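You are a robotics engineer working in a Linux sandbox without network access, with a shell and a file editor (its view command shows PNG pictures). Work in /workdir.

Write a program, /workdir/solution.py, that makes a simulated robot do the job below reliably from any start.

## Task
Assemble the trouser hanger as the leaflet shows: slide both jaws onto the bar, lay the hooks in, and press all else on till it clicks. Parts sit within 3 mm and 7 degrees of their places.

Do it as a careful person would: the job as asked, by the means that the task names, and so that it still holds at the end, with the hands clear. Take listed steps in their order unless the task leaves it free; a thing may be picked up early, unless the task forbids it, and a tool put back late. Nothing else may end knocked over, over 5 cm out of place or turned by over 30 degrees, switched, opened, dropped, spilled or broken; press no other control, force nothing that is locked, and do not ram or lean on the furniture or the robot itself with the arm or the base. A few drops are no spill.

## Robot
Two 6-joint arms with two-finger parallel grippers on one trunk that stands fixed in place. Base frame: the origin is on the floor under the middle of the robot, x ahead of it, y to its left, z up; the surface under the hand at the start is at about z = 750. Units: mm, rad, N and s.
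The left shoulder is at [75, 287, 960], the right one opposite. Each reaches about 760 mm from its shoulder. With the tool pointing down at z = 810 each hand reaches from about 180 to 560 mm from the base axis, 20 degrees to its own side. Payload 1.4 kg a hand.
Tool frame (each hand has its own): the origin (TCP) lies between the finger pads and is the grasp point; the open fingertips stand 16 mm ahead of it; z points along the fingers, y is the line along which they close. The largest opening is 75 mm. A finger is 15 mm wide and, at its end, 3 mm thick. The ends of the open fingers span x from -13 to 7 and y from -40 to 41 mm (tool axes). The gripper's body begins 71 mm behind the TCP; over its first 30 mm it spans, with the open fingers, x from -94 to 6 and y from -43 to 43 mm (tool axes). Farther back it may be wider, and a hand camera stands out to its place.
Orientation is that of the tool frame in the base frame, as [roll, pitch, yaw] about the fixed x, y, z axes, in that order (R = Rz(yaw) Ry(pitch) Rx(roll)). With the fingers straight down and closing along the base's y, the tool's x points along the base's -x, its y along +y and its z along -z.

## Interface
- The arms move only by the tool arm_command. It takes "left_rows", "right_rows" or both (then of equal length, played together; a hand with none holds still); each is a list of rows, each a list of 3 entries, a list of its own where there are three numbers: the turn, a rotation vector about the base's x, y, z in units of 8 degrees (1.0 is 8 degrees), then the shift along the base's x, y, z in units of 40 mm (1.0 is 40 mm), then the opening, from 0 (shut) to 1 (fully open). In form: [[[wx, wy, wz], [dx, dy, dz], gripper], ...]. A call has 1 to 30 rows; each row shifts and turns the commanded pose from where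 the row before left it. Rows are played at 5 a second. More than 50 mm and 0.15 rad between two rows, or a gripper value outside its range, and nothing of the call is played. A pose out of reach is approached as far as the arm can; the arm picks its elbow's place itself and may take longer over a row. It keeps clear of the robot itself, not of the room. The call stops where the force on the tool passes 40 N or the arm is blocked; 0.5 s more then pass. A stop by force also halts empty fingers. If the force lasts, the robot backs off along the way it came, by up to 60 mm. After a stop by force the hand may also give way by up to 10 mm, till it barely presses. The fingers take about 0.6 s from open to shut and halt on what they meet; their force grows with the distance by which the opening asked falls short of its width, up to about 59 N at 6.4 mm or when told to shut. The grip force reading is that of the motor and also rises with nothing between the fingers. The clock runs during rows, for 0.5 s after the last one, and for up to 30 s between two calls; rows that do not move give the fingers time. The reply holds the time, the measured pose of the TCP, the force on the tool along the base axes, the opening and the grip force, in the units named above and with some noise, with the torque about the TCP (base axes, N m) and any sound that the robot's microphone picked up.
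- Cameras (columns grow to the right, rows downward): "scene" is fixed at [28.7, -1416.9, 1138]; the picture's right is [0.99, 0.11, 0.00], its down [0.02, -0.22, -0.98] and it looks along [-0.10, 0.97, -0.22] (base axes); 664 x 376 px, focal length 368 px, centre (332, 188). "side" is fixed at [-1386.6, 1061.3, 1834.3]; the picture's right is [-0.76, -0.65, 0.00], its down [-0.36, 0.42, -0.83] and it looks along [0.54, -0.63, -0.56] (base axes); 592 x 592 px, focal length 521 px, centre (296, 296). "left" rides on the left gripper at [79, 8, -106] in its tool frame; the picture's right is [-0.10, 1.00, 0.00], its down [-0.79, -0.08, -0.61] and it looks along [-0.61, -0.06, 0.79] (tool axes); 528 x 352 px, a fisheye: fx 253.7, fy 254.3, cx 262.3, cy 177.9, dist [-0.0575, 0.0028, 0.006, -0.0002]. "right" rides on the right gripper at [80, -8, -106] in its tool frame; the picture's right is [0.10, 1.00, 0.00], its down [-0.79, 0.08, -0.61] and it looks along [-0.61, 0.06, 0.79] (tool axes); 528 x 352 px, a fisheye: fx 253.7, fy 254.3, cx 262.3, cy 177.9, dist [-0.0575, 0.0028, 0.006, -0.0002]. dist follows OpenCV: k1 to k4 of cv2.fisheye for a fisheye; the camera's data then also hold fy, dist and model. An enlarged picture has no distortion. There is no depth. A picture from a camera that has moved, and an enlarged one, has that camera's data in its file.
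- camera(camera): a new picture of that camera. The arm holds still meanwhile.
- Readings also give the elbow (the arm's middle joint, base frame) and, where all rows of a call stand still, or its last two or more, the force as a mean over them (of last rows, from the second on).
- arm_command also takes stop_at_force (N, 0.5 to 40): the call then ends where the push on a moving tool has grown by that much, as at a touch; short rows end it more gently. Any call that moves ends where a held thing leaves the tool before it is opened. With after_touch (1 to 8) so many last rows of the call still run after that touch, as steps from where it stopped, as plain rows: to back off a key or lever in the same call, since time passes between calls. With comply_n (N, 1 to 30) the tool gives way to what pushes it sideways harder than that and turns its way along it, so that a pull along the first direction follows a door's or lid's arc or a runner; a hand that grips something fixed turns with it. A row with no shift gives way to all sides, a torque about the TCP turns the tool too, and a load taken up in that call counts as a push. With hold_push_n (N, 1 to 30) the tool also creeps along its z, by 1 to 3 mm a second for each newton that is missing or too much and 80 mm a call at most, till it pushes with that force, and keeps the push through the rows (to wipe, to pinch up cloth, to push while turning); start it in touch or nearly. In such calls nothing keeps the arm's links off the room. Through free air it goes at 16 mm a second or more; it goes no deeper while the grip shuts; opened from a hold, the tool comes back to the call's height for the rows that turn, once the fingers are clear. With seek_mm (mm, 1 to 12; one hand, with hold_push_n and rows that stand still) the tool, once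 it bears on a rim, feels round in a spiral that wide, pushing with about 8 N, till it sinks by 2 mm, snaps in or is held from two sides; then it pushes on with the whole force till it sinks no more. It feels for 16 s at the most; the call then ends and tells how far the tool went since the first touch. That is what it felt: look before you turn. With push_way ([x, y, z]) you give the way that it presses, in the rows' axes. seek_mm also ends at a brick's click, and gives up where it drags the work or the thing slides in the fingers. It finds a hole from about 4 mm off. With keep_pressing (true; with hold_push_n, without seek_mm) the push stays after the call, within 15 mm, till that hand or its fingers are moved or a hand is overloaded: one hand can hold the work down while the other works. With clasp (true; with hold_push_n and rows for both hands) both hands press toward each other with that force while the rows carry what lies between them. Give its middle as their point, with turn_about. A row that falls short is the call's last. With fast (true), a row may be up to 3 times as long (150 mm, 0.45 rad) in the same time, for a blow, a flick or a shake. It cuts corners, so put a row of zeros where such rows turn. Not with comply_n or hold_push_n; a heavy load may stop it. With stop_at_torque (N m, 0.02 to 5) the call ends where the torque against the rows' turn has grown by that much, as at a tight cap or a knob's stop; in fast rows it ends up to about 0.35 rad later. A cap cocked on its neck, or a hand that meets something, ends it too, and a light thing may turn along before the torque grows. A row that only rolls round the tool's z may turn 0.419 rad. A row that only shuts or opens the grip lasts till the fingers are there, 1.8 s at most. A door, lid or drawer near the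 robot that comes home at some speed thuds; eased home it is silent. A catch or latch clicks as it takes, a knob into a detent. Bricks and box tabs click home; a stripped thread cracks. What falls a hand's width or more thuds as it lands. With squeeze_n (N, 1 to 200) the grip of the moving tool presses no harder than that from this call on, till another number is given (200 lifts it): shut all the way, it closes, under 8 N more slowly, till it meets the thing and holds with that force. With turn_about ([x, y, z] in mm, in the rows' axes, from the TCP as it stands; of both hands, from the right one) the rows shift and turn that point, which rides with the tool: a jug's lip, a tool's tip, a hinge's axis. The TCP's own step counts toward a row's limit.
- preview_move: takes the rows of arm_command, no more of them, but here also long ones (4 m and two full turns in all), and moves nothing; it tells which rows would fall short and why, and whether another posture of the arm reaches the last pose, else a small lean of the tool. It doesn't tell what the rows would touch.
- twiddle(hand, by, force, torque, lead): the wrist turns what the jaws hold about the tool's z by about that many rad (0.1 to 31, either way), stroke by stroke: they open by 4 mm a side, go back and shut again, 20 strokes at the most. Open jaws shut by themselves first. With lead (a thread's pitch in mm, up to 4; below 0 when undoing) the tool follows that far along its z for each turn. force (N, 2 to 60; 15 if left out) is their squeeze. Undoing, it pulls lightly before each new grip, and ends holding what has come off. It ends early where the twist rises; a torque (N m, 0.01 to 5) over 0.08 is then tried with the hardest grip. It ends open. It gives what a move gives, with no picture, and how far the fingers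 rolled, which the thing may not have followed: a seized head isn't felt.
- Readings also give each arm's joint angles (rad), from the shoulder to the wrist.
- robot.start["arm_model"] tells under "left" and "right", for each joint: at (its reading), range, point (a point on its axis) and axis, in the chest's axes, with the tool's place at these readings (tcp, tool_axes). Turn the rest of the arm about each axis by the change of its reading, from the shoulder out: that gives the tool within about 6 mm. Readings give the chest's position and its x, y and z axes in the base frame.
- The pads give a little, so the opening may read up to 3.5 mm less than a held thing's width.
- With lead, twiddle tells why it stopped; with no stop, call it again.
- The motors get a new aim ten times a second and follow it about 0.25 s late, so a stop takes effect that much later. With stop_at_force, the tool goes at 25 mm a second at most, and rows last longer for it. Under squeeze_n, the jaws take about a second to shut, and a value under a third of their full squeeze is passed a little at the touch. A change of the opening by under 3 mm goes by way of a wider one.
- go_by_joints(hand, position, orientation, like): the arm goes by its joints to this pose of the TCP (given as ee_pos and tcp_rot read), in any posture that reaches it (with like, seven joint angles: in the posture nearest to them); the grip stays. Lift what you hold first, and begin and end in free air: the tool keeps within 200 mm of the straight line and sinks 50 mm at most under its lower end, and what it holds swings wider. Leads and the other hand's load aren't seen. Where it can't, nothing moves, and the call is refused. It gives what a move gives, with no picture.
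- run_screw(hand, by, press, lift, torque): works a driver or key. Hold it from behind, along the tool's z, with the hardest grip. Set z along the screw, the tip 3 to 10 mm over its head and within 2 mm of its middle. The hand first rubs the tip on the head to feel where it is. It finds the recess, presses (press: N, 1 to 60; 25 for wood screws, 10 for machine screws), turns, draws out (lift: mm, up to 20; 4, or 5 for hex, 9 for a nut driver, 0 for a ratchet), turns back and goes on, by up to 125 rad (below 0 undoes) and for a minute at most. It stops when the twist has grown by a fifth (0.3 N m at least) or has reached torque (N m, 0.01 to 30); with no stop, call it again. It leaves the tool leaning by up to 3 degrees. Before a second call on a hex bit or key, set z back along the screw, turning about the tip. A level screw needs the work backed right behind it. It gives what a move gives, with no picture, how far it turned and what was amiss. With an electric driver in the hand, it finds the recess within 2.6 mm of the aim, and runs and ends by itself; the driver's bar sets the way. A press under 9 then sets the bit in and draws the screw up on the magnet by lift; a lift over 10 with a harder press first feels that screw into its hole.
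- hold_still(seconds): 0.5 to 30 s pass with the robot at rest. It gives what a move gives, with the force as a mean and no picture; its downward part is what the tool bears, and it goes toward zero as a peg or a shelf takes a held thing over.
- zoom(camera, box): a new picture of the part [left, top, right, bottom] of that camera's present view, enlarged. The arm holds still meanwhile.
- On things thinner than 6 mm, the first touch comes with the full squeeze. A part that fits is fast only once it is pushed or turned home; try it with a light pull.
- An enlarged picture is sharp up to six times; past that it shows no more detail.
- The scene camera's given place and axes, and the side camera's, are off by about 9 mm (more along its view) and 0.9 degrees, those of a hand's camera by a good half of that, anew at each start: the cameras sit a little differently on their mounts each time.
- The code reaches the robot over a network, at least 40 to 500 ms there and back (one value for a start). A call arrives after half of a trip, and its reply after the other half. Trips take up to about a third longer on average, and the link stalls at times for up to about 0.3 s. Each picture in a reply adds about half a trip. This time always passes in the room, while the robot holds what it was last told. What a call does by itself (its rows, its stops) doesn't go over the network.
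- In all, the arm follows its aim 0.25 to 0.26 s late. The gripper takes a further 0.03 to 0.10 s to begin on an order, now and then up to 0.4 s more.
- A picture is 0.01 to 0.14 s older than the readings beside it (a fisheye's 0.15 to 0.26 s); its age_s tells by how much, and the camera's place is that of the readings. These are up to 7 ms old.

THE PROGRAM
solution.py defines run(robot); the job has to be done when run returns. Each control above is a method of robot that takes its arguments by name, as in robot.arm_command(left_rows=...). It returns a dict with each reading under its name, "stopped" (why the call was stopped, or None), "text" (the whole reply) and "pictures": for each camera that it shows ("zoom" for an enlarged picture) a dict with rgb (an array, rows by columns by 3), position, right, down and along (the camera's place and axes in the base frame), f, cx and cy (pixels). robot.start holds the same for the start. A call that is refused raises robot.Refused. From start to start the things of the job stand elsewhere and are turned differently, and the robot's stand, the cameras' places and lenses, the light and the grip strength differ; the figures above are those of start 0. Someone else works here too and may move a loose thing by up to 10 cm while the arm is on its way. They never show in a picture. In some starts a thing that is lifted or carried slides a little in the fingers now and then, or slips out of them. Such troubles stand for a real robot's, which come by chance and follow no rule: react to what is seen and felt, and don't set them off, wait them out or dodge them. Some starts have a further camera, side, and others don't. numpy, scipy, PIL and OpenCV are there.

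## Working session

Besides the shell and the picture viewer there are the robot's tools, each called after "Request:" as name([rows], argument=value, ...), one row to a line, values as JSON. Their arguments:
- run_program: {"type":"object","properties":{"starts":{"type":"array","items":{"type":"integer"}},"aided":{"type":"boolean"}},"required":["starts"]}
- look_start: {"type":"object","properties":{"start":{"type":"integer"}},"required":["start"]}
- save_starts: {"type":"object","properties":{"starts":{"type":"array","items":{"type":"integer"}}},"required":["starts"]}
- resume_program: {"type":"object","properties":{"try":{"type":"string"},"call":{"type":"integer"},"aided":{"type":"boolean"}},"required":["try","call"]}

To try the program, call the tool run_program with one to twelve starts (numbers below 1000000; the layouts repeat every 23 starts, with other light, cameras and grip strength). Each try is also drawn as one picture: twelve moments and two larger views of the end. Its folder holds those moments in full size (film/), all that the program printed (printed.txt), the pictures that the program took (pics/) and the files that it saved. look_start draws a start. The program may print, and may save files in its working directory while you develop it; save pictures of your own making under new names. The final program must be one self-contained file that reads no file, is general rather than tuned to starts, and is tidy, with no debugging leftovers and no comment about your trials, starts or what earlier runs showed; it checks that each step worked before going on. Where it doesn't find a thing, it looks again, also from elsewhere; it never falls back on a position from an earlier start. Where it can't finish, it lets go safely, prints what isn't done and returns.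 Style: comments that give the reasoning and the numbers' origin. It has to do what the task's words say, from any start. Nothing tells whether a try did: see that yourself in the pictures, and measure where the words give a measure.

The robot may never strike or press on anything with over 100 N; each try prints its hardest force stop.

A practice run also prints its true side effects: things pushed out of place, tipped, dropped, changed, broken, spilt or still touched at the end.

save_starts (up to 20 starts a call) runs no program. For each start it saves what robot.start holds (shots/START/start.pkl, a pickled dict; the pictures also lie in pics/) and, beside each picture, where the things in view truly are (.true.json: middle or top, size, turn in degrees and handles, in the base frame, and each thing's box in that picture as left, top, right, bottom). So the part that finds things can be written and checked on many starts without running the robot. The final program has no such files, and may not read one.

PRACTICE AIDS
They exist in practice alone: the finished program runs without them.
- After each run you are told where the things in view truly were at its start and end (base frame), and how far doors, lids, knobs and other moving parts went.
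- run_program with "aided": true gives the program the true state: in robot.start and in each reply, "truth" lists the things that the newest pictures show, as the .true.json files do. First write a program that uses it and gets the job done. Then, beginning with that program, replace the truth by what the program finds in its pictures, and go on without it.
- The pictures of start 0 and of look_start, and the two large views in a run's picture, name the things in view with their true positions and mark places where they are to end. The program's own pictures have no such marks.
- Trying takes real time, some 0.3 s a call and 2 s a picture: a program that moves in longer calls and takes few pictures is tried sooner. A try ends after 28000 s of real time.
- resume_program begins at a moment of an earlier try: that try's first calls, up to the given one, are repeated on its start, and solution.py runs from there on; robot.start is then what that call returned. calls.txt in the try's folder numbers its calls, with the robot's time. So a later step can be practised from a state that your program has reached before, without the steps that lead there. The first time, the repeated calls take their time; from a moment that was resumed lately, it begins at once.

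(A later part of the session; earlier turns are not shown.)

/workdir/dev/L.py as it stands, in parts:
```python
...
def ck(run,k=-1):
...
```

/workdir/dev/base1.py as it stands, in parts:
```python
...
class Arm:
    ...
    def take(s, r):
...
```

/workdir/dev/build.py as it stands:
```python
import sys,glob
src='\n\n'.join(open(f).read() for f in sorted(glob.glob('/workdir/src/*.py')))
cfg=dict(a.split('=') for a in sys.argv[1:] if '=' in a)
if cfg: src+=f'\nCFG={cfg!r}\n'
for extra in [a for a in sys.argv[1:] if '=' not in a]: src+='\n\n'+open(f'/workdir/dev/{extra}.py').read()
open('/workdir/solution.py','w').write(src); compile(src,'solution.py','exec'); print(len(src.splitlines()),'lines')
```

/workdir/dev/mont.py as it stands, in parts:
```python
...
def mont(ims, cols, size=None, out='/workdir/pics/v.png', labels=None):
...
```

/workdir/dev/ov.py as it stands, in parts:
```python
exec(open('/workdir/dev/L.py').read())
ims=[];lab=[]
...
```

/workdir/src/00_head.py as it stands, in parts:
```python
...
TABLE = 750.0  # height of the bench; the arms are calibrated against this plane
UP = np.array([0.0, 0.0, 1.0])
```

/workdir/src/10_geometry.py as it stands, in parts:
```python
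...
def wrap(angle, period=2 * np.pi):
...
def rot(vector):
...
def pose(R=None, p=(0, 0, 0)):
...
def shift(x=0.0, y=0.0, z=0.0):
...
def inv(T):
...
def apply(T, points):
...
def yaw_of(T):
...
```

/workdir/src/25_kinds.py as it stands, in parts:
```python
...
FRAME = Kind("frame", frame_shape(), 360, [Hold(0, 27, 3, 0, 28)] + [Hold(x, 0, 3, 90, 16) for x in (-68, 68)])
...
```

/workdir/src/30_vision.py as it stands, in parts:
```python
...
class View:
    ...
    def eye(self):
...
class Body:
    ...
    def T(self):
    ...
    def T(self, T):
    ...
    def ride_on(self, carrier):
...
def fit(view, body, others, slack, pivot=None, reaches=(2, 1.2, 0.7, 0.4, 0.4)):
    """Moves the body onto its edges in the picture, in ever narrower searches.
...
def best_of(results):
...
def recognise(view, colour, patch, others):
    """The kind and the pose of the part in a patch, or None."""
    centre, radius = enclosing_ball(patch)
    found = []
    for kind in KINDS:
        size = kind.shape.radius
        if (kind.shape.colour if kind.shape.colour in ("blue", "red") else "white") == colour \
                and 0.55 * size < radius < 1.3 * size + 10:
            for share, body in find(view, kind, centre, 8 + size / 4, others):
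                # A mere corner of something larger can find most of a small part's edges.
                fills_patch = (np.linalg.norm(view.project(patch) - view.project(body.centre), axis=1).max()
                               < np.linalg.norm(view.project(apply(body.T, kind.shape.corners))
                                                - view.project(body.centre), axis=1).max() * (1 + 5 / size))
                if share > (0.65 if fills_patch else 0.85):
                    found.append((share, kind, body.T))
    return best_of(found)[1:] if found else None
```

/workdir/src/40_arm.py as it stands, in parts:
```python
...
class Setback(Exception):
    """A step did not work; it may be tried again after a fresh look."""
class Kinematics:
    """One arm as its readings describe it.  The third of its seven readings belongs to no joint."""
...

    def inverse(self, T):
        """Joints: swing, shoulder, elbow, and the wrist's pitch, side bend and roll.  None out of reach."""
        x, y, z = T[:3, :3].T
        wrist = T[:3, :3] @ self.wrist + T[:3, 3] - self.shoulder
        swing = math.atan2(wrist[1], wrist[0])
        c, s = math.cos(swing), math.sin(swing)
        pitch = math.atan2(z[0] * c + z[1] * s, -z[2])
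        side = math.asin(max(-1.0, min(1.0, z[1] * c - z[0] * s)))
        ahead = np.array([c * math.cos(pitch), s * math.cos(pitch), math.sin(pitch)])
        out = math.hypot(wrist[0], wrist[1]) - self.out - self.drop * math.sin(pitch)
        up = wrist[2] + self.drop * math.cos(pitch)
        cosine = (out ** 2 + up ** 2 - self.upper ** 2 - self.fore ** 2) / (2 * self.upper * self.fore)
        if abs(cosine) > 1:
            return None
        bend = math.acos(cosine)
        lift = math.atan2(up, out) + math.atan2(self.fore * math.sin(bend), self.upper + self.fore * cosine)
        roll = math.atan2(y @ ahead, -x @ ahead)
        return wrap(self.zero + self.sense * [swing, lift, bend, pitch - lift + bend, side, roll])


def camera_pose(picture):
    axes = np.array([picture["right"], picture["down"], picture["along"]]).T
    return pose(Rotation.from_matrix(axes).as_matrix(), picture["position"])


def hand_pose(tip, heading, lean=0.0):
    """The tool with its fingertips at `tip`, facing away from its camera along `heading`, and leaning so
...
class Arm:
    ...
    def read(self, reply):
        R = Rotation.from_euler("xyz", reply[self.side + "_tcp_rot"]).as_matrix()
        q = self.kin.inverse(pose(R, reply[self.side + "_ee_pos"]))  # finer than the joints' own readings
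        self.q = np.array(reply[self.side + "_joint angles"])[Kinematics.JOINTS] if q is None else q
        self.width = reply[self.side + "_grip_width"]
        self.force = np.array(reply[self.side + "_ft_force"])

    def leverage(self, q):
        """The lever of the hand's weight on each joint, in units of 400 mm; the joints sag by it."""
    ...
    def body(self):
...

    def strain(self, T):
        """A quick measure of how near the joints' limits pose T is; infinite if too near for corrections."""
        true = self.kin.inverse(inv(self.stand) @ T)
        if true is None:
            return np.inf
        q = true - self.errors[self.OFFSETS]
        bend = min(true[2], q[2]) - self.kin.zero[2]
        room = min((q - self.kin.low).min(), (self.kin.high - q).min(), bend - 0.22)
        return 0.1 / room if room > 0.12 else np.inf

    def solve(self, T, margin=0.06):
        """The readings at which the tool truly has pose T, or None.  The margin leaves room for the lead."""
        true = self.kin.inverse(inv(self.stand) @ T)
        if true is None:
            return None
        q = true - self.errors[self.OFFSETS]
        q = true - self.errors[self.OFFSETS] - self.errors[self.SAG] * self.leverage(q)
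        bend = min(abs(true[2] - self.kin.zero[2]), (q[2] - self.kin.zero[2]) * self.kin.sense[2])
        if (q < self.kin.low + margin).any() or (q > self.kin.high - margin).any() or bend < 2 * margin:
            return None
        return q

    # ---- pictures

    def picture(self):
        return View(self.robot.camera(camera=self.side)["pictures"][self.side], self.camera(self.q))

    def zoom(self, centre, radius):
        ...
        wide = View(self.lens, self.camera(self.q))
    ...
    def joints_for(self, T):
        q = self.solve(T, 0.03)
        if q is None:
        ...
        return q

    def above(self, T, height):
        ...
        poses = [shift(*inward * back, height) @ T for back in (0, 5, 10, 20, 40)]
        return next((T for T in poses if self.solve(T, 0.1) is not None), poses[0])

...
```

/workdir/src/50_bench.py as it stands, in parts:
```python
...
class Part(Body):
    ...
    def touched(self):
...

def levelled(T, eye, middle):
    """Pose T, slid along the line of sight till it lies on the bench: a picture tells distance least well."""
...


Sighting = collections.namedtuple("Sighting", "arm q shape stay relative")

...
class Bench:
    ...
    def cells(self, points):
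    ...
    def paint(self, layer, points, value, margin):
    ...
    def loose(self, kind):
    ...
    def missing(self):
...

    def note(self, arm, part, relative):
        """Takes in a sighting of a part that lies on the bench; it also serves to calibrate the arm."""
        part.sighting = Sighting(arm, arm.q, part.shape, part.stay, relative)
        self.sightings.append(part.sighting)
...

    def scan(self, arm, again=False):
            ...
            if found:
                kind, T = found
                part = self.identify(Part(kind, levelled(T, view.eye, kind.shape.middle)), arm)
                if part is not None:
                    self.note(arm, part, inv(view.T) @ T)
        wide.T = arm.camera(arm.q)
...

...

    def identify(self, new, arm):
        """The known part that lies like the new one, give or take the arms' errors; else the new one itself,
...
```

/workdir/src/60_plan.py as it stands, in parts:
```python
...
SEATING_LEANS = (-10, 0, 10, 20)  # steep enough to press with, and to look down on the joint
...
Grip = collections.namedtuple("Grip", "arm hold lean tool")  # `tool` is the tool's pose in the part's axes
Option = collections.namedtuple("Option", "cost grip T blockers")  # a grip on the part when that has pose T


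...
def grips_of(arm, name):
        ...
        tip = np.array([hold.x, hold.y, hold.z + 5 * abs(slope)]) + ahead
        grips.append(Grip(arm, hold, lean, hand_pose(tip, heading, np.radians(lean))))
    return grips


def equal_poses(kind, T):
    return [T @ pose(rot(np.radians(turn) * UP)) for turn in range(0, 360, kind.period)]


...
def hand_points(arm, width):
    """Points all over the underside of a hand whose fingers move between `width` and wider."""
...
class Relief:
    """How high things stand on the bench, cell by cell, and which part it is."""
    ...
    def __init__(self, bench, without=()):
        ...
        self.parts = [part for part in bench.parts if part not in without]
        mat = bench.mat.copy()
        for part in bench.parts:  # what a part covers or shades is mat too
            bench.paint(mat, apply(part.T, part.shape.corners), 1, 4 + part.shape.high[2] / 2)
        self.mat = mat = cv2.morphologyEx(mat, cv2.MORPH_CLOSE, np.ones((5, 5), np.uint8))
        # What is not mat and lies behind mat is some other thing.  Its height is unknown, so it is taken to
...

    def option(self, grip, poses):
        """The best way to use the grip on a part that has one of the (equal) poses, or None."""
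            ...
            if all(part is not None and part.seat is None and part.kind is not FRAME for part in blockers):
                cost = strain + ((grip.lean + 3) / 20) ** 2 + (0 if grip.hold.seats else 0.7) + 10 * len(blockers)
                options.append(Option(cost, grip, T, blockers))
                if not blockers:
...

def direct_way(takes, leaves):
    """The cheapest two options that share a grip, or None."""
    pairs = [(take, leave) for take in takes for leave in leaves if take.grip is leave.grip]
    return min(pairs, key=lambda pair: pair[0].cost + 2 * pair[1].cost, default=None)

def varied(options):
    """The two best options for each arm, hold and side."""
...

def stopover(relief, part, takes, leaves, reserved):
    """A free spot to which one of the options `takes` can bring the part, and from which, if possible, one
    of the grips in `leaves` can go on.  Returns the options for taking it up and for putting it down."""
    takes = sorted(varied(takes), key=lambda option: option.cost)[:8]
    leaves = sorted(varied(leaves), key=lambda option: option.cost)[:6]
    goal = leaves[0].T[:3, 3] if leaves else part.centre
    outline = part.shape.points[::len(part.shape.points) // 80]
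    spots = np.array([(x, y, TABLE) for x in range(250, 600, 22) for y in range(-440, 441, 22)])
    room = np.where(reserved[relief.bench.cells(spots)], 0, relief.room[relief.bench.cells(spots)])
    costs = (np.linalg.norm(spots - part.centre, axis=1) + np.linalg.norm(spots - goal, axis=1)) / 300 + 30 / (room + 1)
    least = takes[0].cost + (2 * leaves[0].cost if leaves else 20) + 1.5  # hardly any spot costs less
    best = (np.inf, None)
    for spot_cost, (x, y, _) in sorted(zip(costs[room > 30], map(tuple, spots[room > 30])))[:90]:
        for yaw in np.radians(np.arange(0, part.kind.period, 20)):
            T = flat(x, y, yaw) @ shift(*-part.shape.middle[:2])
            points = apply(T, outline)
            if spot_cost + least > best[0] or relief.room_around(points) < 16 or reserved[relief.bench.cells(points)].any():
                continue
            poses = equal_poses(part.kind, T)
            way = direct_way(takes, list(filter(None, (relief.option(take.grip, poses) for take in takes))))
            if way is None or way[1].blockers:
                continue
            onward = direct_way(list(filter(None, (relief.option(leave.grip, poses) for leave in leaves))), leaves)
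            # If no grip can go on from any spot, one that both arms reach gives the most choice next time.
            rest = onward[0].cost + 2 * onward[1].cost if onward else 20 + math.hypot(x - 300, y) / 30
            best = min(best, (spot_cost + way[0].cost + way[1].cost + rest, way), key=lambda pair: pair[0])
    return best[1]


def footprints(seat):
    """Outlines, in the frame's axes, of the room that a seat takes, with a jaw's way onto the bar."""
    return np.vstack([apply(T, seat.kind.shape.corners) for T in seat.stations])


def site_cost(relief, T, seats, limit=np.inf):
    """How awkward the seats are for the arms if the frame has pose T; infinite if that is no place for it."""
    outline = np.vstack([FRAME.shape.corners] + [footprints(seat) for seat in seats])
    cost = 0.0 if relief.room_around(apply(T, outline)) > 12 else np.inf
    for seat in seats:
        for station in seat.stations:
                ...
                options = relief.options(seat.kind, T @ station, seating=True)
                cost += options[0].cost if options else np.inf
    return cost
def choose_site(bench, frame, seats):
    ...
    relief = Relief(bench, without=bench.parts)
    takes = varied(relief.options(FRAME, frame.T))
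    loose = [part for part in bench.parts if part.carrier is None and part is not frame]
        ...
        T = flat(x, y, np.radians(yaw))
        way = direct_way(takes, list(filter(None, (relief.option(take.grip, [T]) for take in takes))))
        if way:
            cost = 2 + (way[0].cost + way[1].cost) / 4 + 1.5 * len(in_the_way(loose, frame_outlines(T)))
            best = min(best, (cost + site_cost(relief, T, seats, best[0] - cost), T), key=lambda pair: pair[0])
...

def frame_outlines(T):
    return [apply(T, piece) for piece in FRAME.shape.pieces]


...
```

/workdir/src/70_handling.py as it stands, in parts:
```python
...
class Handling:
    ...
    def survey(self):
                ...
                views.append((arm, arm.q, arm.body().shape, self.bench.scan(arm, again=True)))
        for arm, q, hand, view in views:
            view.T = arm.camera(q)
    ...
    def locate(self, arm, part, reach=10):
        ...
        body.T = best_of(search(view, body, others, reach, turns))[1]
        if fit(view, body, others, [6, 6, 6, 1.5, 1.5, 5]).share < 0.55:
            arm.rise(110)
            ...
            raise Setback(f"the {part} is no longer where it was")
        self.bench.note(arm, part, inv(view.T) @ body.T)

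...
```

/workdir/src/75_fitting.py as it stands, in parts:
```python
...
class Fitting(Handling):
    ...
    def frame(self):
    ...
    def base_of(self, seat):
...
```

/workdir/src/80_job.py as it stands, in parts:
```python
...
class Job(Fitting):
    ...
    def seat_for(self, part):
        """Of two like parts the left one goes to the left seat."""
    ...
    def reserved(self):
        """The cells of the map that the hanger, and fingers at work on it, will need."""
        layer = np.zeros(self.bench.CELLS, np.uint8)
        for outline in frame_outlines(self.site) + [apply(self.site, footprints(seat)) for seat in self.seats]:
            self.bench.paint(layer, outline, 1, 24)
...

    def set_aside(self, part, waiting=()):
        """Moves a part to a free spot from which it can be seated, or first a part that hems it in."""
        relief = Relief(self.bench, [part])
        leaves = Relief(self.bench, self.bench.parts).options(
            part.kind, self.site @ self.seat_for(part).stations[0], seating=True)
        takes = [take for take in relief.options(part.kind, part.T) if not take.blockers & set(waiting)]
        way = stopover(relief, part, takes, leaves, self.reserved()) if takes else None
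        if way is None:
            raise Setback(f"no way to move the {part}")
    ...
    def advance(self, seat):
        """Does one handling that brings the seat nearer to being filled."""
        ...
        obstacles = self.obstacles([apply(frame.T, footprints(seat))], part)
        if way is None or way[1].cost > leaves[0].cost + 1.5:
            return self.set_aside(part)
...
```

```bash
cd /workdir && python3 - <<'E'
p='src/50_bench.py'; s=open(p).read()
i=s.index('    def identify(')
s=s[:i]+'''    def identify(self, new, arm, surveying):
        """The known part that the new one is, give or take the arms' errors, or else the new one itself."""
        distance = {part: np.linalg.norm(part.centre - new.centre) for part in self.loose(new.kind)}
        for part in sorted(distance, key=distance.get):
            in_this_picture = part.sighting is not None and part.sighting.q is arm.q
            turn = wrap(np.degrees(yaw_of(part.T) - yaw_of(new.T)), new.kind.period)
            if distance[part] < (10 if in_this_picture else 45) and abs(turn) < 10:
                return part
        if not surveying:
            if any(part.carrier is not arm and part.shape.radius > new.shape.radius and overlap(part, new)
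                   for part in self.parts):
                return None
            if new.kind not in self.missing():  # one too many: the nearest must have been moved here
                moved = min(distance, key=distance.get, default=None)
                if moved is None or distance[moved] > 130:
                    return None
                moved.touched()
                return moved
        self.parts.append(new)
        return new

    def weed(self):
        """A part that is half hidden may be taken for another.  Keeps what was seen most often and best."""
        support = collections.Counter()
        for sighting in self.sightings:
            support[sighting.stay] += sighting.share ** 4 * sighting.shape.radius ** 0.5
        candidates, self.parts = sorted(self.parts, key=lambda part: -support[part.stay]), []
        for part in candidates:
            if part.kind in self.missing() and not any(overlap(part, other) for other in self.parts):
                self.parts.append(part)
        self.sightings = [s for s in self.sightings if any(s.stay is part.stay for part in self.parts)]
'''
s=s.replace('''"arm q shape stay relative")''','''"arm q shape stay relative share", defaults=[0.9])''')
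s=s.replace('''    def note(self, arm, part, relative):''','''    def note(self, arm, part, relative, share):''')
s=s.replace('part.stay, relative)','part.stay, relative, share)')
s=s.replace('''                kind, T = found
                part = self.identify(Part(kind, levelled(T, view.eye, kind.shape.middle)), arm)
                if part is not None:
                    self.note(arm, part, inv(view.T) @ T)''','''                share, kind, T = found
                part = self.identify(Part(kind, levelled(T, view.eye, kind.shape.middle)), arm, again)
                if part is not None:
                    self.note(arm, part, inv(view.T) @ T, share)''')
s=s.replace('''def levelled(''','''def outlines(shape, T):
    return [apply(T, piece) for piece in shape.pieces]


def in_the_way(parts, convex_outlines, gap=9.0):
    """The parts that, seen from above, come nearer than `gap` to one of the outlines."""
    hulls = [ConvexHull(outline[:, :2]).equations for outline in convex_outlines]
    return [part for part in parts if any(
        (apply(part.T, part.shape.points[::4])[:, :2] @ h[:, :2].T + h[:, 2]).max(axis=1).min() < gap for h in hulls)]


def overlap(a, b):
    return np.linalg.norm(a.centre - b.centre) < a.shape.radius + b.shape.radius and any(
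        in_the_way([one], outlines(other.shape, other.T), -1.5) for one, other in ((a, b), (b, a)))


def levelled(''')
open(p,'w').write(s)
p='src/60_plan.py'; s=open(p).read()
s=s[:s.index('\n\ndef frame_outlines')].replace('frame_outlines(T)','outlines(FRAME.shape, T)')
open(p,'w').write(s)
p='src/80_job.py'; s=open(p).read()
s=s.replace('frame_outlines(self.site)','outlines(FRAME.shape, self.site)')
open(p,'w').write(s)
p='src/30_vision.py'; s=open(p).read()
s=s.replace('return best_of(found)[1:] if found else None','return best_of(found) if found else None').replace('"""The kind and the pose of the part in a patch, or None."""','"""The part in a patch as (share of edges found, kind, pose), or None."""')
open(p,'w').write(s)
p='src/70_handling.py'; s=open(p).read()
s=s.replace('''        if fit(view, body, others, [6, 6, 6, 1.5, 1.5, 5]).share < 0.55:''','''        share = fit(view, body, others, [6, 6, 6, 1.5, 1.5, 5]).share
        if share < 0.55:''').replace('inv(view.T) @ body.T)','inv(view.T) @ body.T, share)')
s=s.replace('''        for arm, q, hand, view in views:''','''        self.bench.weed()
        for arm, q, hand, view in views:''')
open(p,'w').write(s)
E
cat > dev/plansim.py <<'E'
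exec(open('/workdir/dev/L.py').read())
note=lambda *a:None
Job.advance=_advance
OUT=[]
def pick(self,part,o): self.held=part; OUT.append(f'{o.grip.arm.side[0].upper()}:{part}@{o.grip.lean}')
def put(self,o): self.held.T=o.T; OUT[-1]+=f'>({o.T[0,3]:.0f},{o.T[1,3]:.0f},{np.degrees(yaw_of(o.T)):.0f})'
def ins(self,seat,o): p=self.held; p.T=self.frame.T@seat.in_frame; p.ride_on(self.base_of(seat)); p.seat=seat; seat.part=p; OUT[-1]+='!'
Job.pick=pick; Job.put=put; Job.insert=Job.slide_on=ins
ims=[]
for run in sys.argv[1:]:
    j=ck(run,0); j.bench.weed(); OUT.clear(); t0=time.time()
    r=Relief(j.bench); im=np.dstack([np.clip(r.height*10,0,255),r.mat*90,(r.owner>=0)*255]).astype(np.uint8)
    try:
        for seat in j.seats:
            for _ in range(12):
                if seat.part is None: j.advance(seat)
            if seat.part is None: raise Setback('loop '+str(seat))
    except Setback as e: OUT.append('SETBACK '+str(e))
    if j.site is not None:
        for o in outlines(FRAME.shape,j.site)+[apply(j.site,footprints(s)) for s in j.seats]: cv2.polylines(im,[cv2.convexHull(np.stack(j.bench.cells(o)[::-1],1).astype(np.int32))],True,(0,255,255))
    ims.append(im[450:50:-1,::-1])
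    print(run,len(j.bench.parts),len(OUT),f'{time.time()-t0:.0f}s',' '.join(OUT))
mont(ims,3,440)
E
OMP_NUM_THREADS=1 python3 dev/plansim.py 013_start{0..11}
```

```text
013_start0 15 13 3s R:frame@0>(440,-35,90) R:small hook@0>(312,-87,-140) R:small hook@0>(312,-87,-140) R:small hook@0>(312,-87,-140) R:small hook@0>(312,-87,-140) R:small hook@0>(312,-87,-140) R:small hook@0>(312,-87,-140) R:small hook@0>(312,-87,-140) R:small hook@0>(312,-87,-140) R:small hook@0>(312,-87,-140) R:small hook@0>(312,-87,-140) R:small hook@0>(312,-87,-140) SETBACK loop small hook
013_start1 15 16 6s R:jaw@0>(355,-293,20) R:frame@10>(410,-35,-100) R:small hook@0! L:large hook@0>(558,49,20) L:large hook@0>(338,155,0) L:large hook@0>(338,155,0) L:large hook@0>(338,155,0) L:large hook@0>(338,155,0) L:large hook@0>(338,155,0) L:large hook@0>(338,155,0) L:large hook@0>(338,155,0) L:large hook@0>(338,155,0) L:large hook@0>(338,155,0) L:large hook@0>(338,155,0) L:large hook@0>(338,155,0) SETBACK loop large hook
013_start2 15 18 2s R:end stop@0>(316,-110,180) R:pad@0>(316,-22,0) R:small hook@0! L:large hook@0>(215,-11,-60) R:large hook@10! R:button@0>(492,-198,0) R:button@0>(492,-198,0) R:button@0>(492,-198,0) R:button@0>(492,-198,0) R:button@0>(492,-198,0) R:button@0>(492,-198,0) R:button@0>(492,-198,0) R:button@0>(492,-198,0) R:button@0>(492,-198,0) R:button@0>(492,-198,0) R:button@0>(492,-198,0) R:button@0>(492,-198,0) SETBACK loop button
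013_start3 15 17 2s R:small hook@0! R:large hook@-10>(514,-137,-160) R:spring@20>(470,-308,160) R:large hook@20! R:button@0>(558,-352,165) R:button@0>(514,-198,-165) R:button@0>(514,-176,-165) R:button@0>(514,-176,-165) R:button@0>(514,-176,-165) R:button@0>(514,-176,-165) R:button@0>(514,-176,-165) R:button@0>(514,-176,-165) R:button@0>(514,-176,-165) R:button@0>(514,-176,-165) R:button@0>(514,-176,-165) R:button@0>(514,-176,-165) SETBACK loop button
013_start4 15 18 2s L:small hook@20>(400,1,-140) R:small hook@0! L:large hook@-10>(404,105,160) R:end stop@0>(360,-132,-160) R:large hook@0! R:button@35>(558,-198,-75) R:button@0>(558,-198,180) R:button@0>(558,-198,180) R:button@0>(558,-198,180) R:button@0>(558,-198,180) R:button@0>(558,-198,180) R:button@0>(558,-198,180) R:button@0>(558,-198,180) R:button@0>(558,-198,180) R:button@0>(558,-198,180) R:button@0>(558,-198,180) R:button@0>(558,-198,180) SETBACK loop button
013_start5 15 13 4s R:small hook@-10>(392,-202,-160) R:jaw@0>(374,-96,-120) R:small hook@0>(338,38,180) L:small hook@0>(328,40,160) L:small hook@0>(328,40,160) L:small hook@0>(328,40,160) L:small hook@0>(328,40,160) L:small hook@0>(328,40,160) L:small hook@0>(328,40,160) L:small hook@0>(328,40,160) L:small hook@0>(328,40,160) L:small hook@0>(328,40,160) SETBACK loop small hook
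013_start6 15 18 2s R:frame@0>(440,-35,90) R:small hook@10! L:large hook@10>(558,197,180) L:large hook@0>(382,71,20) L:large hook@20! R:button@-10>(558,-308,0) R:button@0>(536,-308,-15) R:button@0>(536,-308,-15) R:button@0>(536,-308,-15) R:button@0>(536,-308,-15) R:button@0>(536,-308,-15) R:button@0>(536,-308,-15) R:button@0>(536,-308,-15) R:button@0>(536,-308,-15) R:button@0>(536,-308,-15) R:button@0>(536,-308,-15) R:button@0>(536,-308,-15) SETBACK loop button
013_start7 15 15 2s R:small hook@35>(514,-170,0) R:small hook@0! L:large hook@20>(360,-39,20) R:jaw@20>(294,116,180) L:large hook@0>(402,11,80) L:large hook@0>(402,11,80) L:large hook@0>(402,11,80) L:large hook@0>(402,11,80) L:large hook@0>(402,11,80) L:large hook@0>(402,11,80) L:large hook@0>(402,11,80) L:large hook@0>(402,11,80) L:large hook@0>(402,11,80) L:large hook@0>(402,11,80) SETBACK loop large hook
013_start8 15 15 3s R:small hook@28>(348,-158,-160) R:small hook@0! L:large hook@28>(338,-219,0) R:pad@20>(492,-132,-140) R:button@-10>(514,0,-165) R:large hook@0>(358,-50,40) R:large hook@0>(358,-50,40) R:large hook@0>(358,-50,40) R:large hook@0>(358,-50,40) R:large hook@0>(358,-50,40) R:large hook@0>(358,-50,40) R:large hook@0>(358,-50,40) R:large hook@0>(358,-50,40) R:large hook@0>(358,-50,40) SETBACK loop large hook
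013_start9 15 17 2s R:small hook@28>(526,-128,20) R:small hook@0! R:spring@0>(426,-154,0) L:large hook@10! R:button@0>(558,-418,165) R:button@0>(558,-418,165) R:button@0>(558,-418,165) R:button@0>(558,-418,165) R:button@0>(558,-418,165) R:button@0>(558,-418,165) R:button@0>(558,-418,165) R:button@0>(558,-418,165) R:button@0>(558,-418,165) R:button@0>(558,-418,165) R:button@0>(558,-418,165) R:button@0>(558,-418,165) SETBACK loop button
013_start10 15 13 2s L:frame@0>(380,35,90) R:small hook@-10>(482,-40,20) R:small hook@0>(322,-39,-80) R:small hook@0>(322,-39,-80) R:small hook@0>(322,-39,-80) R:small hook@0>(322,-39,-80) R:small hook@0>(322,-39,-80) R:small hook@0>(322,-39,-80) R:small hook@0>(322,-39,-80) R:small hook@0>(322,-39,-80) R:small hook@0>(322,-39,-80) R:small hook@0>(322,-39,-80) SETBACK loop small hook
013_start11 15 17 3s L:frame@0>(410,35,-80) L:small hook@10>(316,-60,0) L:small hook@0>(316,-38,0) R:small hook@0! L:large hook@35>(338,-237,20) R:large hook@0>(380,-33,100) R:large hook@0>(380,-33,100) R:large hook@0>(380,-33,100) R:large hook@0>(380,-33,100) R:large hook@0>(380,-33,100) R:large hook@0>(380,-33,100) R:large hook@0>(380,-33,100) R:large hook@0>(380,-33,100) R:large hook@0>(380,-33,100) R:large hook@0>(380,-33,100) R:large hook@0>(380,-33,100) SETBACK loop large hook
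```

View /workdir/pics/v.png

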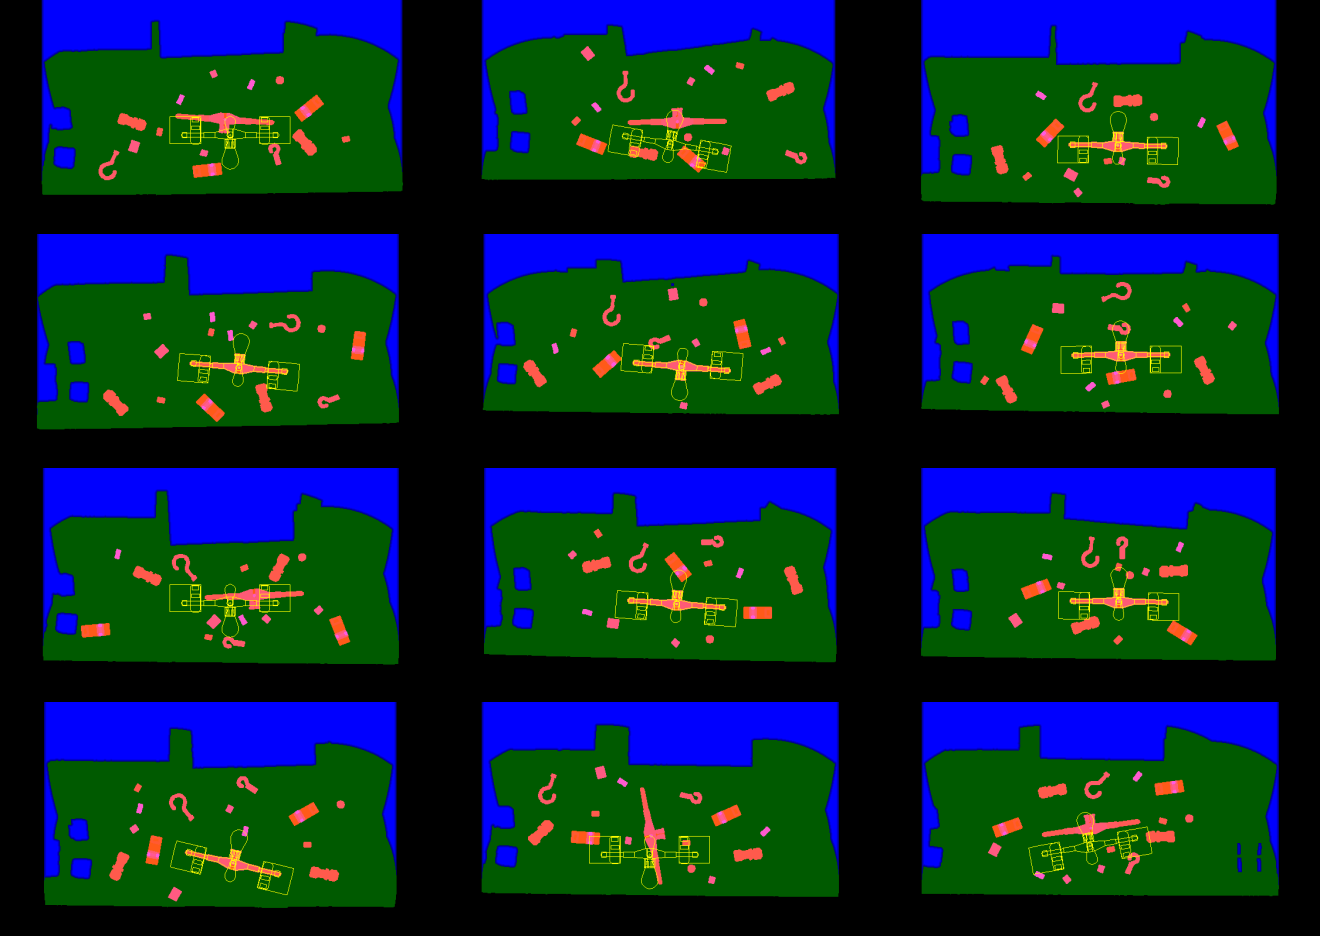

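```bash
cd /workdir && python3 - <<'E'
p='src/80_job.py'; s=open(p).read()
s=s.replace('''    def set_aside(self''','''    def ways_to_seat(self, seat):
        """The grips that seat the part about as easily as the best one does."""
        relief = Relief(self.bench, [part for part in self.bench.parts if part is self.frame or part.seat])
        options = relief.options(seat.kind, self.site @ seat.stations[0], seating=True)
        return [option for option in options if option.effort < min(other.effort for other in options) + 1.5]

    def set_aside(self''')
s=s.replace('''        leaves = Relief(self.bench, self.bench.parts).options(
            part.kind, self.site @ self.seat_for(part).stations[0], seating=True)
''','''        leaves = [leave._replace(blockers=set()) for leave in self.ways_to_seat(self.seat_for(part))]
''')
s=s.replace('''        relief = Relief(self.bench, [part])
        leaves = relief.options(part.kind, frame.T @ seat.stations[0], seating=True)
        way = direct_way(relief.options(part.kind, part.T), leaves)
''','''        leaves = [leave._replace(blockers=leave.blockers - {part}) for leave in self.ways_to_seat(seat)]
        way = direct_way(Relief(self.bench, [part]).options(part.kind, part.T), leaves)
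''').replace("if way is None or way[1].cost > leaves[0].cost + 1.5:","if way is None:")
open(p,'w').write(s)
p='src/60_plan.py'; s=open(p).read()
s=s.replace('''Option = collections.namedtuple("Option", "cost grip T blockers")  # a grip on the part when that has pose T
''','''

class Option(collections.namedtuple("Option", "effort grip T blockers")):
    """A grip on a part that has pose T, and the other parts that would have to be moved first."""

    @property
    def cost(self):
        return self.effort + 8 * len(self.blockers)
''')
s=s.replace('''                cost = strain + ((grip.lean + 3) / 20) ** 2 + (0 if grip.hold.seats else 0.7) + 10 * len(blockers)
                options.append(Option(cost, grip, T, blockers))''','''                effort = strain + ((grip.lean + 3) / 20) ** 2 + (0 if grip.hold.seats else 0.7)
                options.append(Option(effort, grip, T, blockers))''')
s=s.replace("cost += options[0].cost if","cost += 2 * options[0].cost if")
open(p,'w').write(s)
E
OMP_NUM_THREADS=1 python3 dev/plansim.py 013_start{0..11}
```

```text
013_start0 15 16 2s L:jaw@-10>(404,148,0) L:frame@-10>(320,0,-90) R:small hook@0>(404,-104,0) R:small hook@0! L:large hook@0>(338,309,0) L:large hook@0! R:button@28>(404,-110,-15) R:button@0! L:neck cover@0! L:jaw@0! R:jaw@0>(536,-292,0) R:jaw@0! L:pad@0! R:pad@0! L:end stop@0! SETBACK no way to move the end stop
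013_start1 15 16 6s R:jaw@0>(355,-293,20) R:frame@10>(410,-35,-100) R:small hook@0! L:large hook@0>(558,49,20) L:large hook@0>(338,155,0) L:large hook@0>(338,155,0) L:large hook@0>(338,155,0) L:large hook@0>(338,155,0) L:large hook@0>(338,155,0) L:large hook@0>(338,155,0) L:large hook@0>(338,155,0) L:large hook@0>(338,155,0) L:large hook@0>(338,155,0) L:large hook@0>(338,155,0) L:large hook@0>(338,155,0) SETBACK loop large hook
013_start2 15 20 2s R:end stop@0>(316,-110,180) R:pad@0>(316,-22,0) R:small hook@0! L:large hook@0>(215,-11,-60) R:large hook@10! R:button@0! R:neck cover@0! L:jaw@0>(426,236,0) L:jaw@0! R:jaw@0>(426,-424,0) R:jaw@0! L:pad@0! R:pad@0! L:end stop@0! R:end stop@0! L:lever@0>(360,324,0) L:lever@0! R:lever@-10! L:spring@10! R:spring@0!
013_start3 15 15 7s R:frame@0>(380,0,-80) R:small hook@0! R:large hook@-10>(492,-93,-160) R:large hook@0>(470,-215,-20) R:large hook@0>(470,-215,-20) R:large hook@0>(470,-215,-20) R:large hook@0>(470,-215,-20) R:large hook@0>(470,-215,-20) R:large hook@0>(470,-215,-20) R:large hook@0>(470,-215,-20) R:large hook@0>(470,-215,-20) R:large hook@0>(470,-215,-20) R:large hook@0>(470,-215,-20) R:large hook@0>(470,-215,-20) SETBACK loop large hook
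013_start4 15 15 5s R:frame@0>(380,-35,-90) L:small hook@20! L:large hook@-10>(593,143,120) L:large hook@10>(593,55,60) L:large hook@10>(593,55,60) L:large hook@10>(593,55,60) L:large hook@10>(593,55,60) L:large hook@10>(593,55,60) L:large hook@10>(593,55,60) L:large hook@10>(593,55,60) L:large hook@10>(593,55,60) L:large hook@10>(593,55,60) L:large hook@10>(593,55,60) L:large hook@10>(593,55,60) SETBACK loop large hook
013_start5 15 5 1s R:jaw@0>(420,-283,-80) R:frame@10>(410,-35,-100) R:small hook@-10>(558,-126,0) R:small hook@0! SETBACK no way to move the large hook
013_start6 15 18 2s R:frame@0>(440,-35,90) R:small hook@10! L:large hook@10>(558,197,180) L:large hook@0>(382,71,20) L:large hook@20! R:button@-10! R:neck cover@0! R:jaw@0! L:jaw@0! R:pad@20! L:pad@0! R:end stop@0! L:end stop@20! R:lever@10! L:lever@0! R:spring@0! L:spring@-10>(580,352,180) L:spring@0!
013_start7 15 15 3s R:small hook@35>(514,-170,0) R:small hook@0! L:large hook@20>(360,-39,20) R:jaw@20>(294,116,180) L:large hook@0>(402,11,80) L:large hook@0>(402,11,80) L:large hook@0>(402,11,80) L:large hook@0>(402,11,80) L:large hook@0>(402,11,80) L:large hook@0>(402,11,80) L:large hook@0>(402,11,80) L:large hook@0>(402,11,80) L:large hook@0>(402,11,80) L:large hook@0>(402,11,80) SETBACK loop large hook
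013_start8 15 16 3s R:frame@0>(410,-35,-100) R:small hook@28>(474,22,140) L:small hook@0! L:large hook@28>(294,71,-20) L:large hook@0>(294,-43,0) L:large hook@0>(294,-43,0) L:large hook@0>(294,-43,0) L:large hook@0>(294,-43,0) L:large hook@0>(294,-43,0) L:large hook@0>(294,-43,0) L:large hook@0>(294,-43,0) L:large hook@0>(294,-43,0) L:large hook@0>(294,-43,0) L:large hook@0>(294,-43,0) L:large hook@0>(294,-43,0) SETBACK loop large hook
013_start9 15 18 2s R:small hook@28>(526,-128,20) R:small hook@0! R:spring@0>(426,-154,0) L:large hook@10! R:button@0! L:neck cover@0! L:jaw@0>(421,235,20) L:jaw@-10! R:jaw@-10! L:pad@-10! R:pad@0! L:end stop@0! R:end stop@20! L:lever@0>(338,346,0) L:lever@0! R:lever@0! L:spring@0! R:spring@0!
013_start10 15 13 3s L:frame@0>(380,-35,90) R:small hook@-10>(482,-40,20) R:small hook@0>(322,39,-100) L:small hook@0>(322,39,-100) L:small hook@0>(322,39,-100) L:small hook@0>(322,39,-100) L:small hook@0>(322,39,-100) L:small hook@0>(322,39,-100) L:small hook@0>(322,39,-100) L:small hook@0>(322,39,-100) L:small hook@0>(322,39,-100) L:small hook@0>(322,39,-100) SETBACK loop small hook
013_start11 15 17 3s L:frame@0>(410,35,-80) L:small hook@10>(316,-60,0) L:small hook@0>(316,-38,0) R:small hook@0! L:large hook@35>(338,-237,20) R:large hook@0>(380,-33,100) R:large hook@0>(380,-33,100) R:large hook@0>(380,-33,100) R:large hook@0>(380,-33,100) R:large hook@0>(380,-33,100) R:large hook@0>(380,-33,100) R:large hook@0>(380,-33,100) R:large hook@0>(380,-33,100) R:large hook@0>(380,-33,100) R:large hook@0>(380,-33,100) R:large hook@0>(380,-33,100) SETBACK loop large hook
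```

```bash
cd /workdir && python3 - <<'E'
p='src/40_arm.py'; s=open(p).read()
i=s.index('    def inverse(self'); j=s.index('\n\ndef camera_pose')
s=s[:i]+'''    def inverse(self, T):
        """Swing, shoulder, elbow, and the wrist's pitch, side bend and roll, for one pose or an array of them.
        For a pose out of reach the elbow comes out straight."""
        x, y, z = (np.moveaxis(T[..., :3, k], -1, 0) for k in range(3))
        wrist = np.moveaxis(T[..., :3, :3] @ self.wrist + T[..., :3, 3] - self.shoulder, -1, 0)
        swing = np.arctan2(wrist[1], wrist[0])
        c, s = np.cos(swing), np.sin(swing)
        pitch = np.arctan2(z[0] * c + z[1] * s, -z[2])
        side = np.arcsin(np.clip(z[1] * c - z[0] * s, -1, 1))
        ahead = np.array([c * np.cos(pitch), s * np.cos(pitch), np.sin(pitch)])
        out = np.hypot(wrist[0], wrist[1]) - self.out - self.drop * np.sin(pitch)
        up = wrist[2] + self.drop * np.cos(pitch)
        cosine = np.clip((out ** 2 + up ** 2 - self.upper ** 2 - self.fore ** 2) / (2 * self.upper * self.fore), -1, 1)
        bend = np.arccos(cosine)
        lift = np.arctan2(up, out) + np.arctan2(self.fore * np.sin(bend), self.upper + self.fore * cosine)
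        roll = np.arctan2(np.sum(y * ahead, axis=0), -np.sum(x * ahead, axis=0))
        return wrap(self.zero + self.sense * np.stack([swing, lift, bend, pitch - lift + bend, side, roll], axis=-1))

    def room(self, q):
        """How far the joints are from their limits.  The elbow counts as straight when 0.2 rad short of it."""
        return np.minimum(q - self.low - 0.2 * np.eye(6)[2], self.high - q).min(axis=-1)
'''+s[j:]
s=s.replace('''        q = self.kin.inverse(pose(R, reply[self.side + "_ee_pos"]))  # finer than the joints' own readings
        self.q = np.array(reply[self.side + "_joint angles"])[Kinematics.JOINTS] if q is None else q
''','''        self.q = self.kin.inverse(pose(R, reply[self.side + "_ee_pos"]))  # finer than the joints' own readings
''')
i=s.index('    def strain(self'); j=s.index('    # ---- pictures')
s=s[:i]+'''    def strain(self, T):
        """A quick measure of how near the joints' limits the poses T are; infinite if too near for corrections."""
        true = self.kin.inverse(inv(self.stand) @ T)
        room = np.minimum(self.kin.room(true), self.kin.room(true - self.errors[self.OFFSETS]))
        return np.where(room > 0.12, 0.1 / np.maximum(room, 0.1), np.inf)

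    def solve(self, T):
        """The readings at which the tool truly has pose T, or None."""
        true = self.kin.inverse(inv(self.stand) @ T)
        q = true - self.errors[self.OFFSETS]
        q = q - self.errors[self.SAG] * self.leverage(q)
        return q if self.kin.room(q) > 0 and self.kin.room(true) > -0.15 else None

'''+s[j:]
s=s.replace('self.solve(T, 0.03)','self.solve(T)').replace('if self.solve(T, 0.1) is not None','if self.solve(T) is not None')
open(p,'w').write(s)

p='src/60_plan.py'; s=open(p).read()
i=s.index('    def option(self'); j=s.index('\n\ndef direct_way')
s=s[:i]+'''    def option(self, effort, grip, T):
        """None if the hand would touch something that may not be moved."""
        blockers = self.blockers(apply(T @ grip.tool, hand_points(grip.arm, grip.hold.width)))
        if all(part is not None and part.seat is None and part.kind is not FRAME for part in blockers):
            return Option(effort, grip, T, blockers)
        return None

    def options(self, kind, T, seating=False):
        """The ways to grip a part that has pose T, the cheapest first."""
        poses = equal_poses(kind, T)
        grips = [grip for arm in self.bench.arms for grip in grips_of(arm, kind.name)
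                 if not seating or (grip.hold.seats and grip.lean in SEATING_LEANS)]
        table = efforts(grips, poses)
        options = [self.option(table[i, k], grips[k], poses[i])
                   for k in range(len(grips)) for i in np.argsort(table[:, k])[:12] if table[i, k] < np.inf]
        return sorted(filter(None, options), key=lambda option: option.cost)
'''+s[j:]
s=s.replace('''    return [T @ pose(rot(np.radians(turn) * UP)) for turn in range(0, 360, kind.period)]
''','''    return T @ turns_about_z(kind.period)


@functools.lru_cache(maxsize=None)
def turns_about_z(step):
    return np.array([pose(rot(np.radians(turn) * UP)) for turn in range(0, 360, step)])


def efforts(grips, poses):
    """How awkward each grip (last axis) is on a part at each of the poses."""
    return np.stack([grip.arm.strain(poses @ grip.tool) + ((grip.lean + 3) / 20) ** 2 + (0 if grip.hold.seats else 0.7)
                     for grip in grips], axis=-1)
''')
s=s.replace('''        grips.append(Grip(arm, hold, lean, hand_pose(tip, heading, np.radians(lean))))
    return grips''','''        grips.append(Grip(arm, hold, lean, hand_pose(tip, heading, np.radians(lean))))
    return [grip for grip in grips if apply(grip.tool, arm.camera_box.corners)[:, 2].min() > 10]''')
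i=s.index('def varied('); j=s.index('def footprints(')
s=s[:i]+'''def stopover(relief, part, takes, leaves, reserved):
    """The first move of the cheapest way from one of the options `takes` to one of `leaves`, with the part
    put down on free mat and gripped anew once or twice: the options for taking it up and putting it down."""
    kind, step = part.kind, 15 if part.kind.period < 30 else 30
    spots = np.array([(x, y, TABLE) for x in range(250, 600, 25) for y in range(-400, 426, 25)])
    spots = spots[(relief.room[relief.bench.cells(spots)] > 28) & ~reserved[relief.bench.cells(spots)]]
    poses = np.array([shift(*spot) for spot in spots])[:, None] @ turns_about_z(step) @ shift(*-part.shape.middle[:2])
    poses = poses.reshape(len(spots), 360 // kind.period, -1, 4, 4).swapaxes(1, 2).reshape(-1, 360 // kind.period, 4, 4)
    outline = part.shape.points[::len(part.shape.points) // 80]
    free_room = np.where(reserved, 0, relief.room)
    room = np.array([free_room[relief.bench.cells(apply(T, outline))].min() for T in poses[:, 0]])
    poses, room = poses[room > 16], room[room > 16]
    if not (takes and leaves and len(poses)):
        return None
    detour = sum(np.linalg.norm(poses[:, 0, :3, 3] - T[:3, 3], axis=1) for T in (part.T, leaves[0].T))
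    stay = 2 + detour / 300 + 30 / np.minimum(room, 40)
    grips = [grip for arm in relief.bench.arms for grip in grips_of(arm, kind.name)
             if abs(grip.lean) <= 20 or any(take.grip is grip for take in takes)]
    table = efforts(grips, poses)
    effort, turn = table.min(axis=1), table.argmin(axis=1)
    first, last = ([min((o.cost for o in options if o.grip is grip), default=np.inf) for grip in grips]
                   for options in (takes, leaves))
    for _ in range(300):  # collisions are few, so only the best way is tested for them, till one has none
        finish = effort + 2 * np.array(last)
        after_one = stay + finish.min(axis=1)
        onward = effort + (effort + after_one[:, None]).min(axis=0)
        total = first + effort + np.minimum(after_one, stay + onward.min(axis=1))[:, None]
        spot, k = np.unravel_index(np.argmin(total), total.shape)
        if total[spot, k] == np.inf:
            break
        regrip = np.argmin(np.minimum(finish[spot], onward[spot]))
        put, again = (relief.option(effort[spot, g], grips[g], poses[spot, turn[spot, g]]) for g in (k, regrip))
        if put and again and not put.blockers | again.blockers:
            return next(take for take in takes if take.grip is grips[k]), put
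        stay[spot] = np.inf
    return None


'''+s[j:]
s=s.replace("takes = varied(relief.options(FRAME, frame.T))","takes = relief.options(FRAME, frame.T)").replace("direct_way(takes, list(filter(None, (relief.option(take.grip, [T]) for take in takes))))","direct_way(takes, relief.options(FRAME, T))")
open(p,'w').write(s)
E
OMP_NUM_THREADS=1 python3 dev/plansim.py 013_start{0..11} | sed 's/end stop/stop/g; s/neck cover/cover/g; s/large hook/LH/g; s/small hook/SH/g'
```

```text
013_start0 15 15 4s L:jaw@0>(433,111,-150) L:frame@-10>(320,0,-90) R:SH@0>(386,-101,30) R:SH@0! L:LH@0>(383,343,30) L:LH@0! R:button@20! L:cover@0! L:jaw@0! R:jaw@0>(525,-291,180) R:jaw@0! L:pad@0! R:pad@0! L:stop@0! SETBACK no way to move the stop
013_start1 15 4 3s R:jaw@0>(375,-309,0) R:frame@10>(410,-35,-100) R:SH@0! SETBACK no way to move the LH
013_start2 15 20 4s R:stop@0>(325,-125,-120) R:pad@0>(300,-50,30) R:SH@0! L:LH@0>(242,-57,-30) R:LH@0! R:button@0! R:cover@0! L:jaw@0>(425,209,180) L:jaw@0! R:jaw@0>(400,-334,0) R:jaw@0! L:pad@0! R:pad@0! L:stop@0! R:stop@0! L:lever@0>(350,284,180) L:lever@0! R:lever@0! L:spring@10! R:spring@0!
013_start3 15 20 4s R:SH@0! R:LH@0>(492,-118,-150) R:spring@-20>(325,-75,-120) R:LH@10! R:button@0! L:cover@20! L:jaw@0! R:jaw@0>(450,-334,0) R:lever@0>(325,-159,0) R:jaw@0! L:pad@0! L:pad@20>(375,0,180) R:pad@0! L:stop@20! R:stop@20! L:lever@0! R:lever@0! L:spring@35>(550,100,150) L:spring@0! R:spring@0!
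013_start4 15 3 2s R:frame@-10>(380,-35,-90) L:SH@20! SETBACK no way to move the LH
013_start5 15 5 3s R:frame@0>(440,35,-80) R:SH@-20>(550,-122,0) L:spring@0>(350,75,-60) R:SH@0! SETBACK no way to move the LH
013_start6 15 17 4s R:frame@0>(440,-35,90) R:SH@10! L:LH@-10>(390,125,90) R:LH@20! R:button@0! R:cover@0! R:jaw@0! L:jaw@0! R:pad@20! L:pad@0! R:stop@0! L:stop@20! R:lever@10! L:lever@0! R:spring@0! L:spring@-10>(450,225,180) L:spring@0!
013_start7 15 5 3s R:SH@35>(500,-147,0) R:SH@0! L:LH@20>(358,-7,30) R:jaw@-10>(300,159,180) SETBACK no way to move the LH
013_start8 15 6 4s R:SH@28>(339,-174,-150) R:SH@0! L:LH@28>(292,-207,-30) R:pad@20>(400,-125,-90) R:button@0>(500,-125,15) SETBACK no way to move the LH
013_start9 15 18 4s R:SH@28>(436,1,150) L:SH@0! R:spring@0>(400,-125,0) L:LH@10! R:button@0! L:cover@0! L:jaw@0>(300,234,180) L:jaw@0! R:jaw@-10! L:pad@-10! R:pad@0! L:stop@0! R:stop@20! L:lever@0>(325,334,180) L:lever@0! R:lever@0! L:spring@0! R:spring@0!
013_start10 15 2 3s L:frame@0>(380,35,90) SETBACK no way to move the SH
013_start11 15 4 3s L:frame@0>(410,35,-80) R:SH@0>(339,-124,-150) L:SH@0! SETBACK no way to move the LH
```

```bash
cd /workdir && python3 - <<'E'
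p='src/60_plan.py'; s=open(p).read()
s=s.replace('''        mat = bench.mat.copy()
''','').replace("bench.paint(mat, apply(part.T, part.shape.corners)","bench.paint(bench.mat, apply(part.T, part.shape.corners)").replace("cv2.morphologyEx(mat,","cv2.morphologyEx(bench.mat,")
open(p,'w').write(s)
E
OMP_NUM_THREADS=1 python3 dev/plansim.py 013_start{1,4,5,7,8,10,11} | sed 's/end stop/stop/g; s/neck cover/cover/g; s/large hook/LH/g; s/small hook/SH/g; s/>([^)]*)/>/g'
cat >> dev/dbg.py <<'E'
_load=load_checkpoint
def load_checkpoint(f):
    n,job=_load(f)
    if '013_' in f: job.bench.weed()
    return n,job
E
python3 dev/build.py dbg resume=013_start2
```

```text
013_start1 15 7 3s R:jaw@0> R:frame@10> R:SH@0! L:LH@10> L:LH@20! R:button@0! SETBACK no way to move the cover
013_start4 15 7 3s R:frame@-10> L:SH@20! L:LH@-10> L:LH@10! R:button@35> R:button@0! SETBACK no way to move the cover
013_start5 15 5 3s R:frame@0> R:SH@-20> L:spring@0> R:SH@0! SETBACK no way to move the LH
013_start7 15 18 3s R:SH@35> R:SH@0! L:LH@20> R:jaw@-10> R:LH@10! R:button@0! L:cover@20! L:jaw@0! R:jaw@0! L:pad@40> L:pad@0! R:pad@10! L:stop@20! R:stop@0! L:lever@0! R:lever@0! L:spring@0! R:spring@0!
013_start8 15 20 4s R:SH@28> R:SH@0! L:LH@28> R:pad@20> R:button@0> R:LH@10! R:button@0! L:cover@20! L:lever@0> L:jaw@0! R:jaw@-10! L:pad@0! R:pad@0! L:stop@0! R:stop@10! L:lever@0! R:lever@0! L:spring@20! R:spring@-20> R:spring@0!
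013_start10 15 19 4s L:frame@0> R:SH@20> L:SH@0! L:LH@10! R:button@0! L:cover@35> L:cover@0! R:pad@0> R:jaw@0! L:jaw@0! R:pad@0! L:pad@0! R:stop@0! L:stop@0! R:lever@0! L:lever@-10! R:spring@0! L:spring@28> L:spring@0!
013_start11 15 21 4s L:frame@0> R:SH@0> L:SH@0! L:LH@28> L:LH@10! R:button@0! L:cover@0! L:spring@0> L:jaw@0! R:jaw@20> R:lever@0> R:jaw@0! L:pad@10! R:pad@0! L:stop@0! R:stop@0! L:lever@-10! R:lever@0! L:spring@0! R:spring@35> R:spring@0!
1800 lines
```

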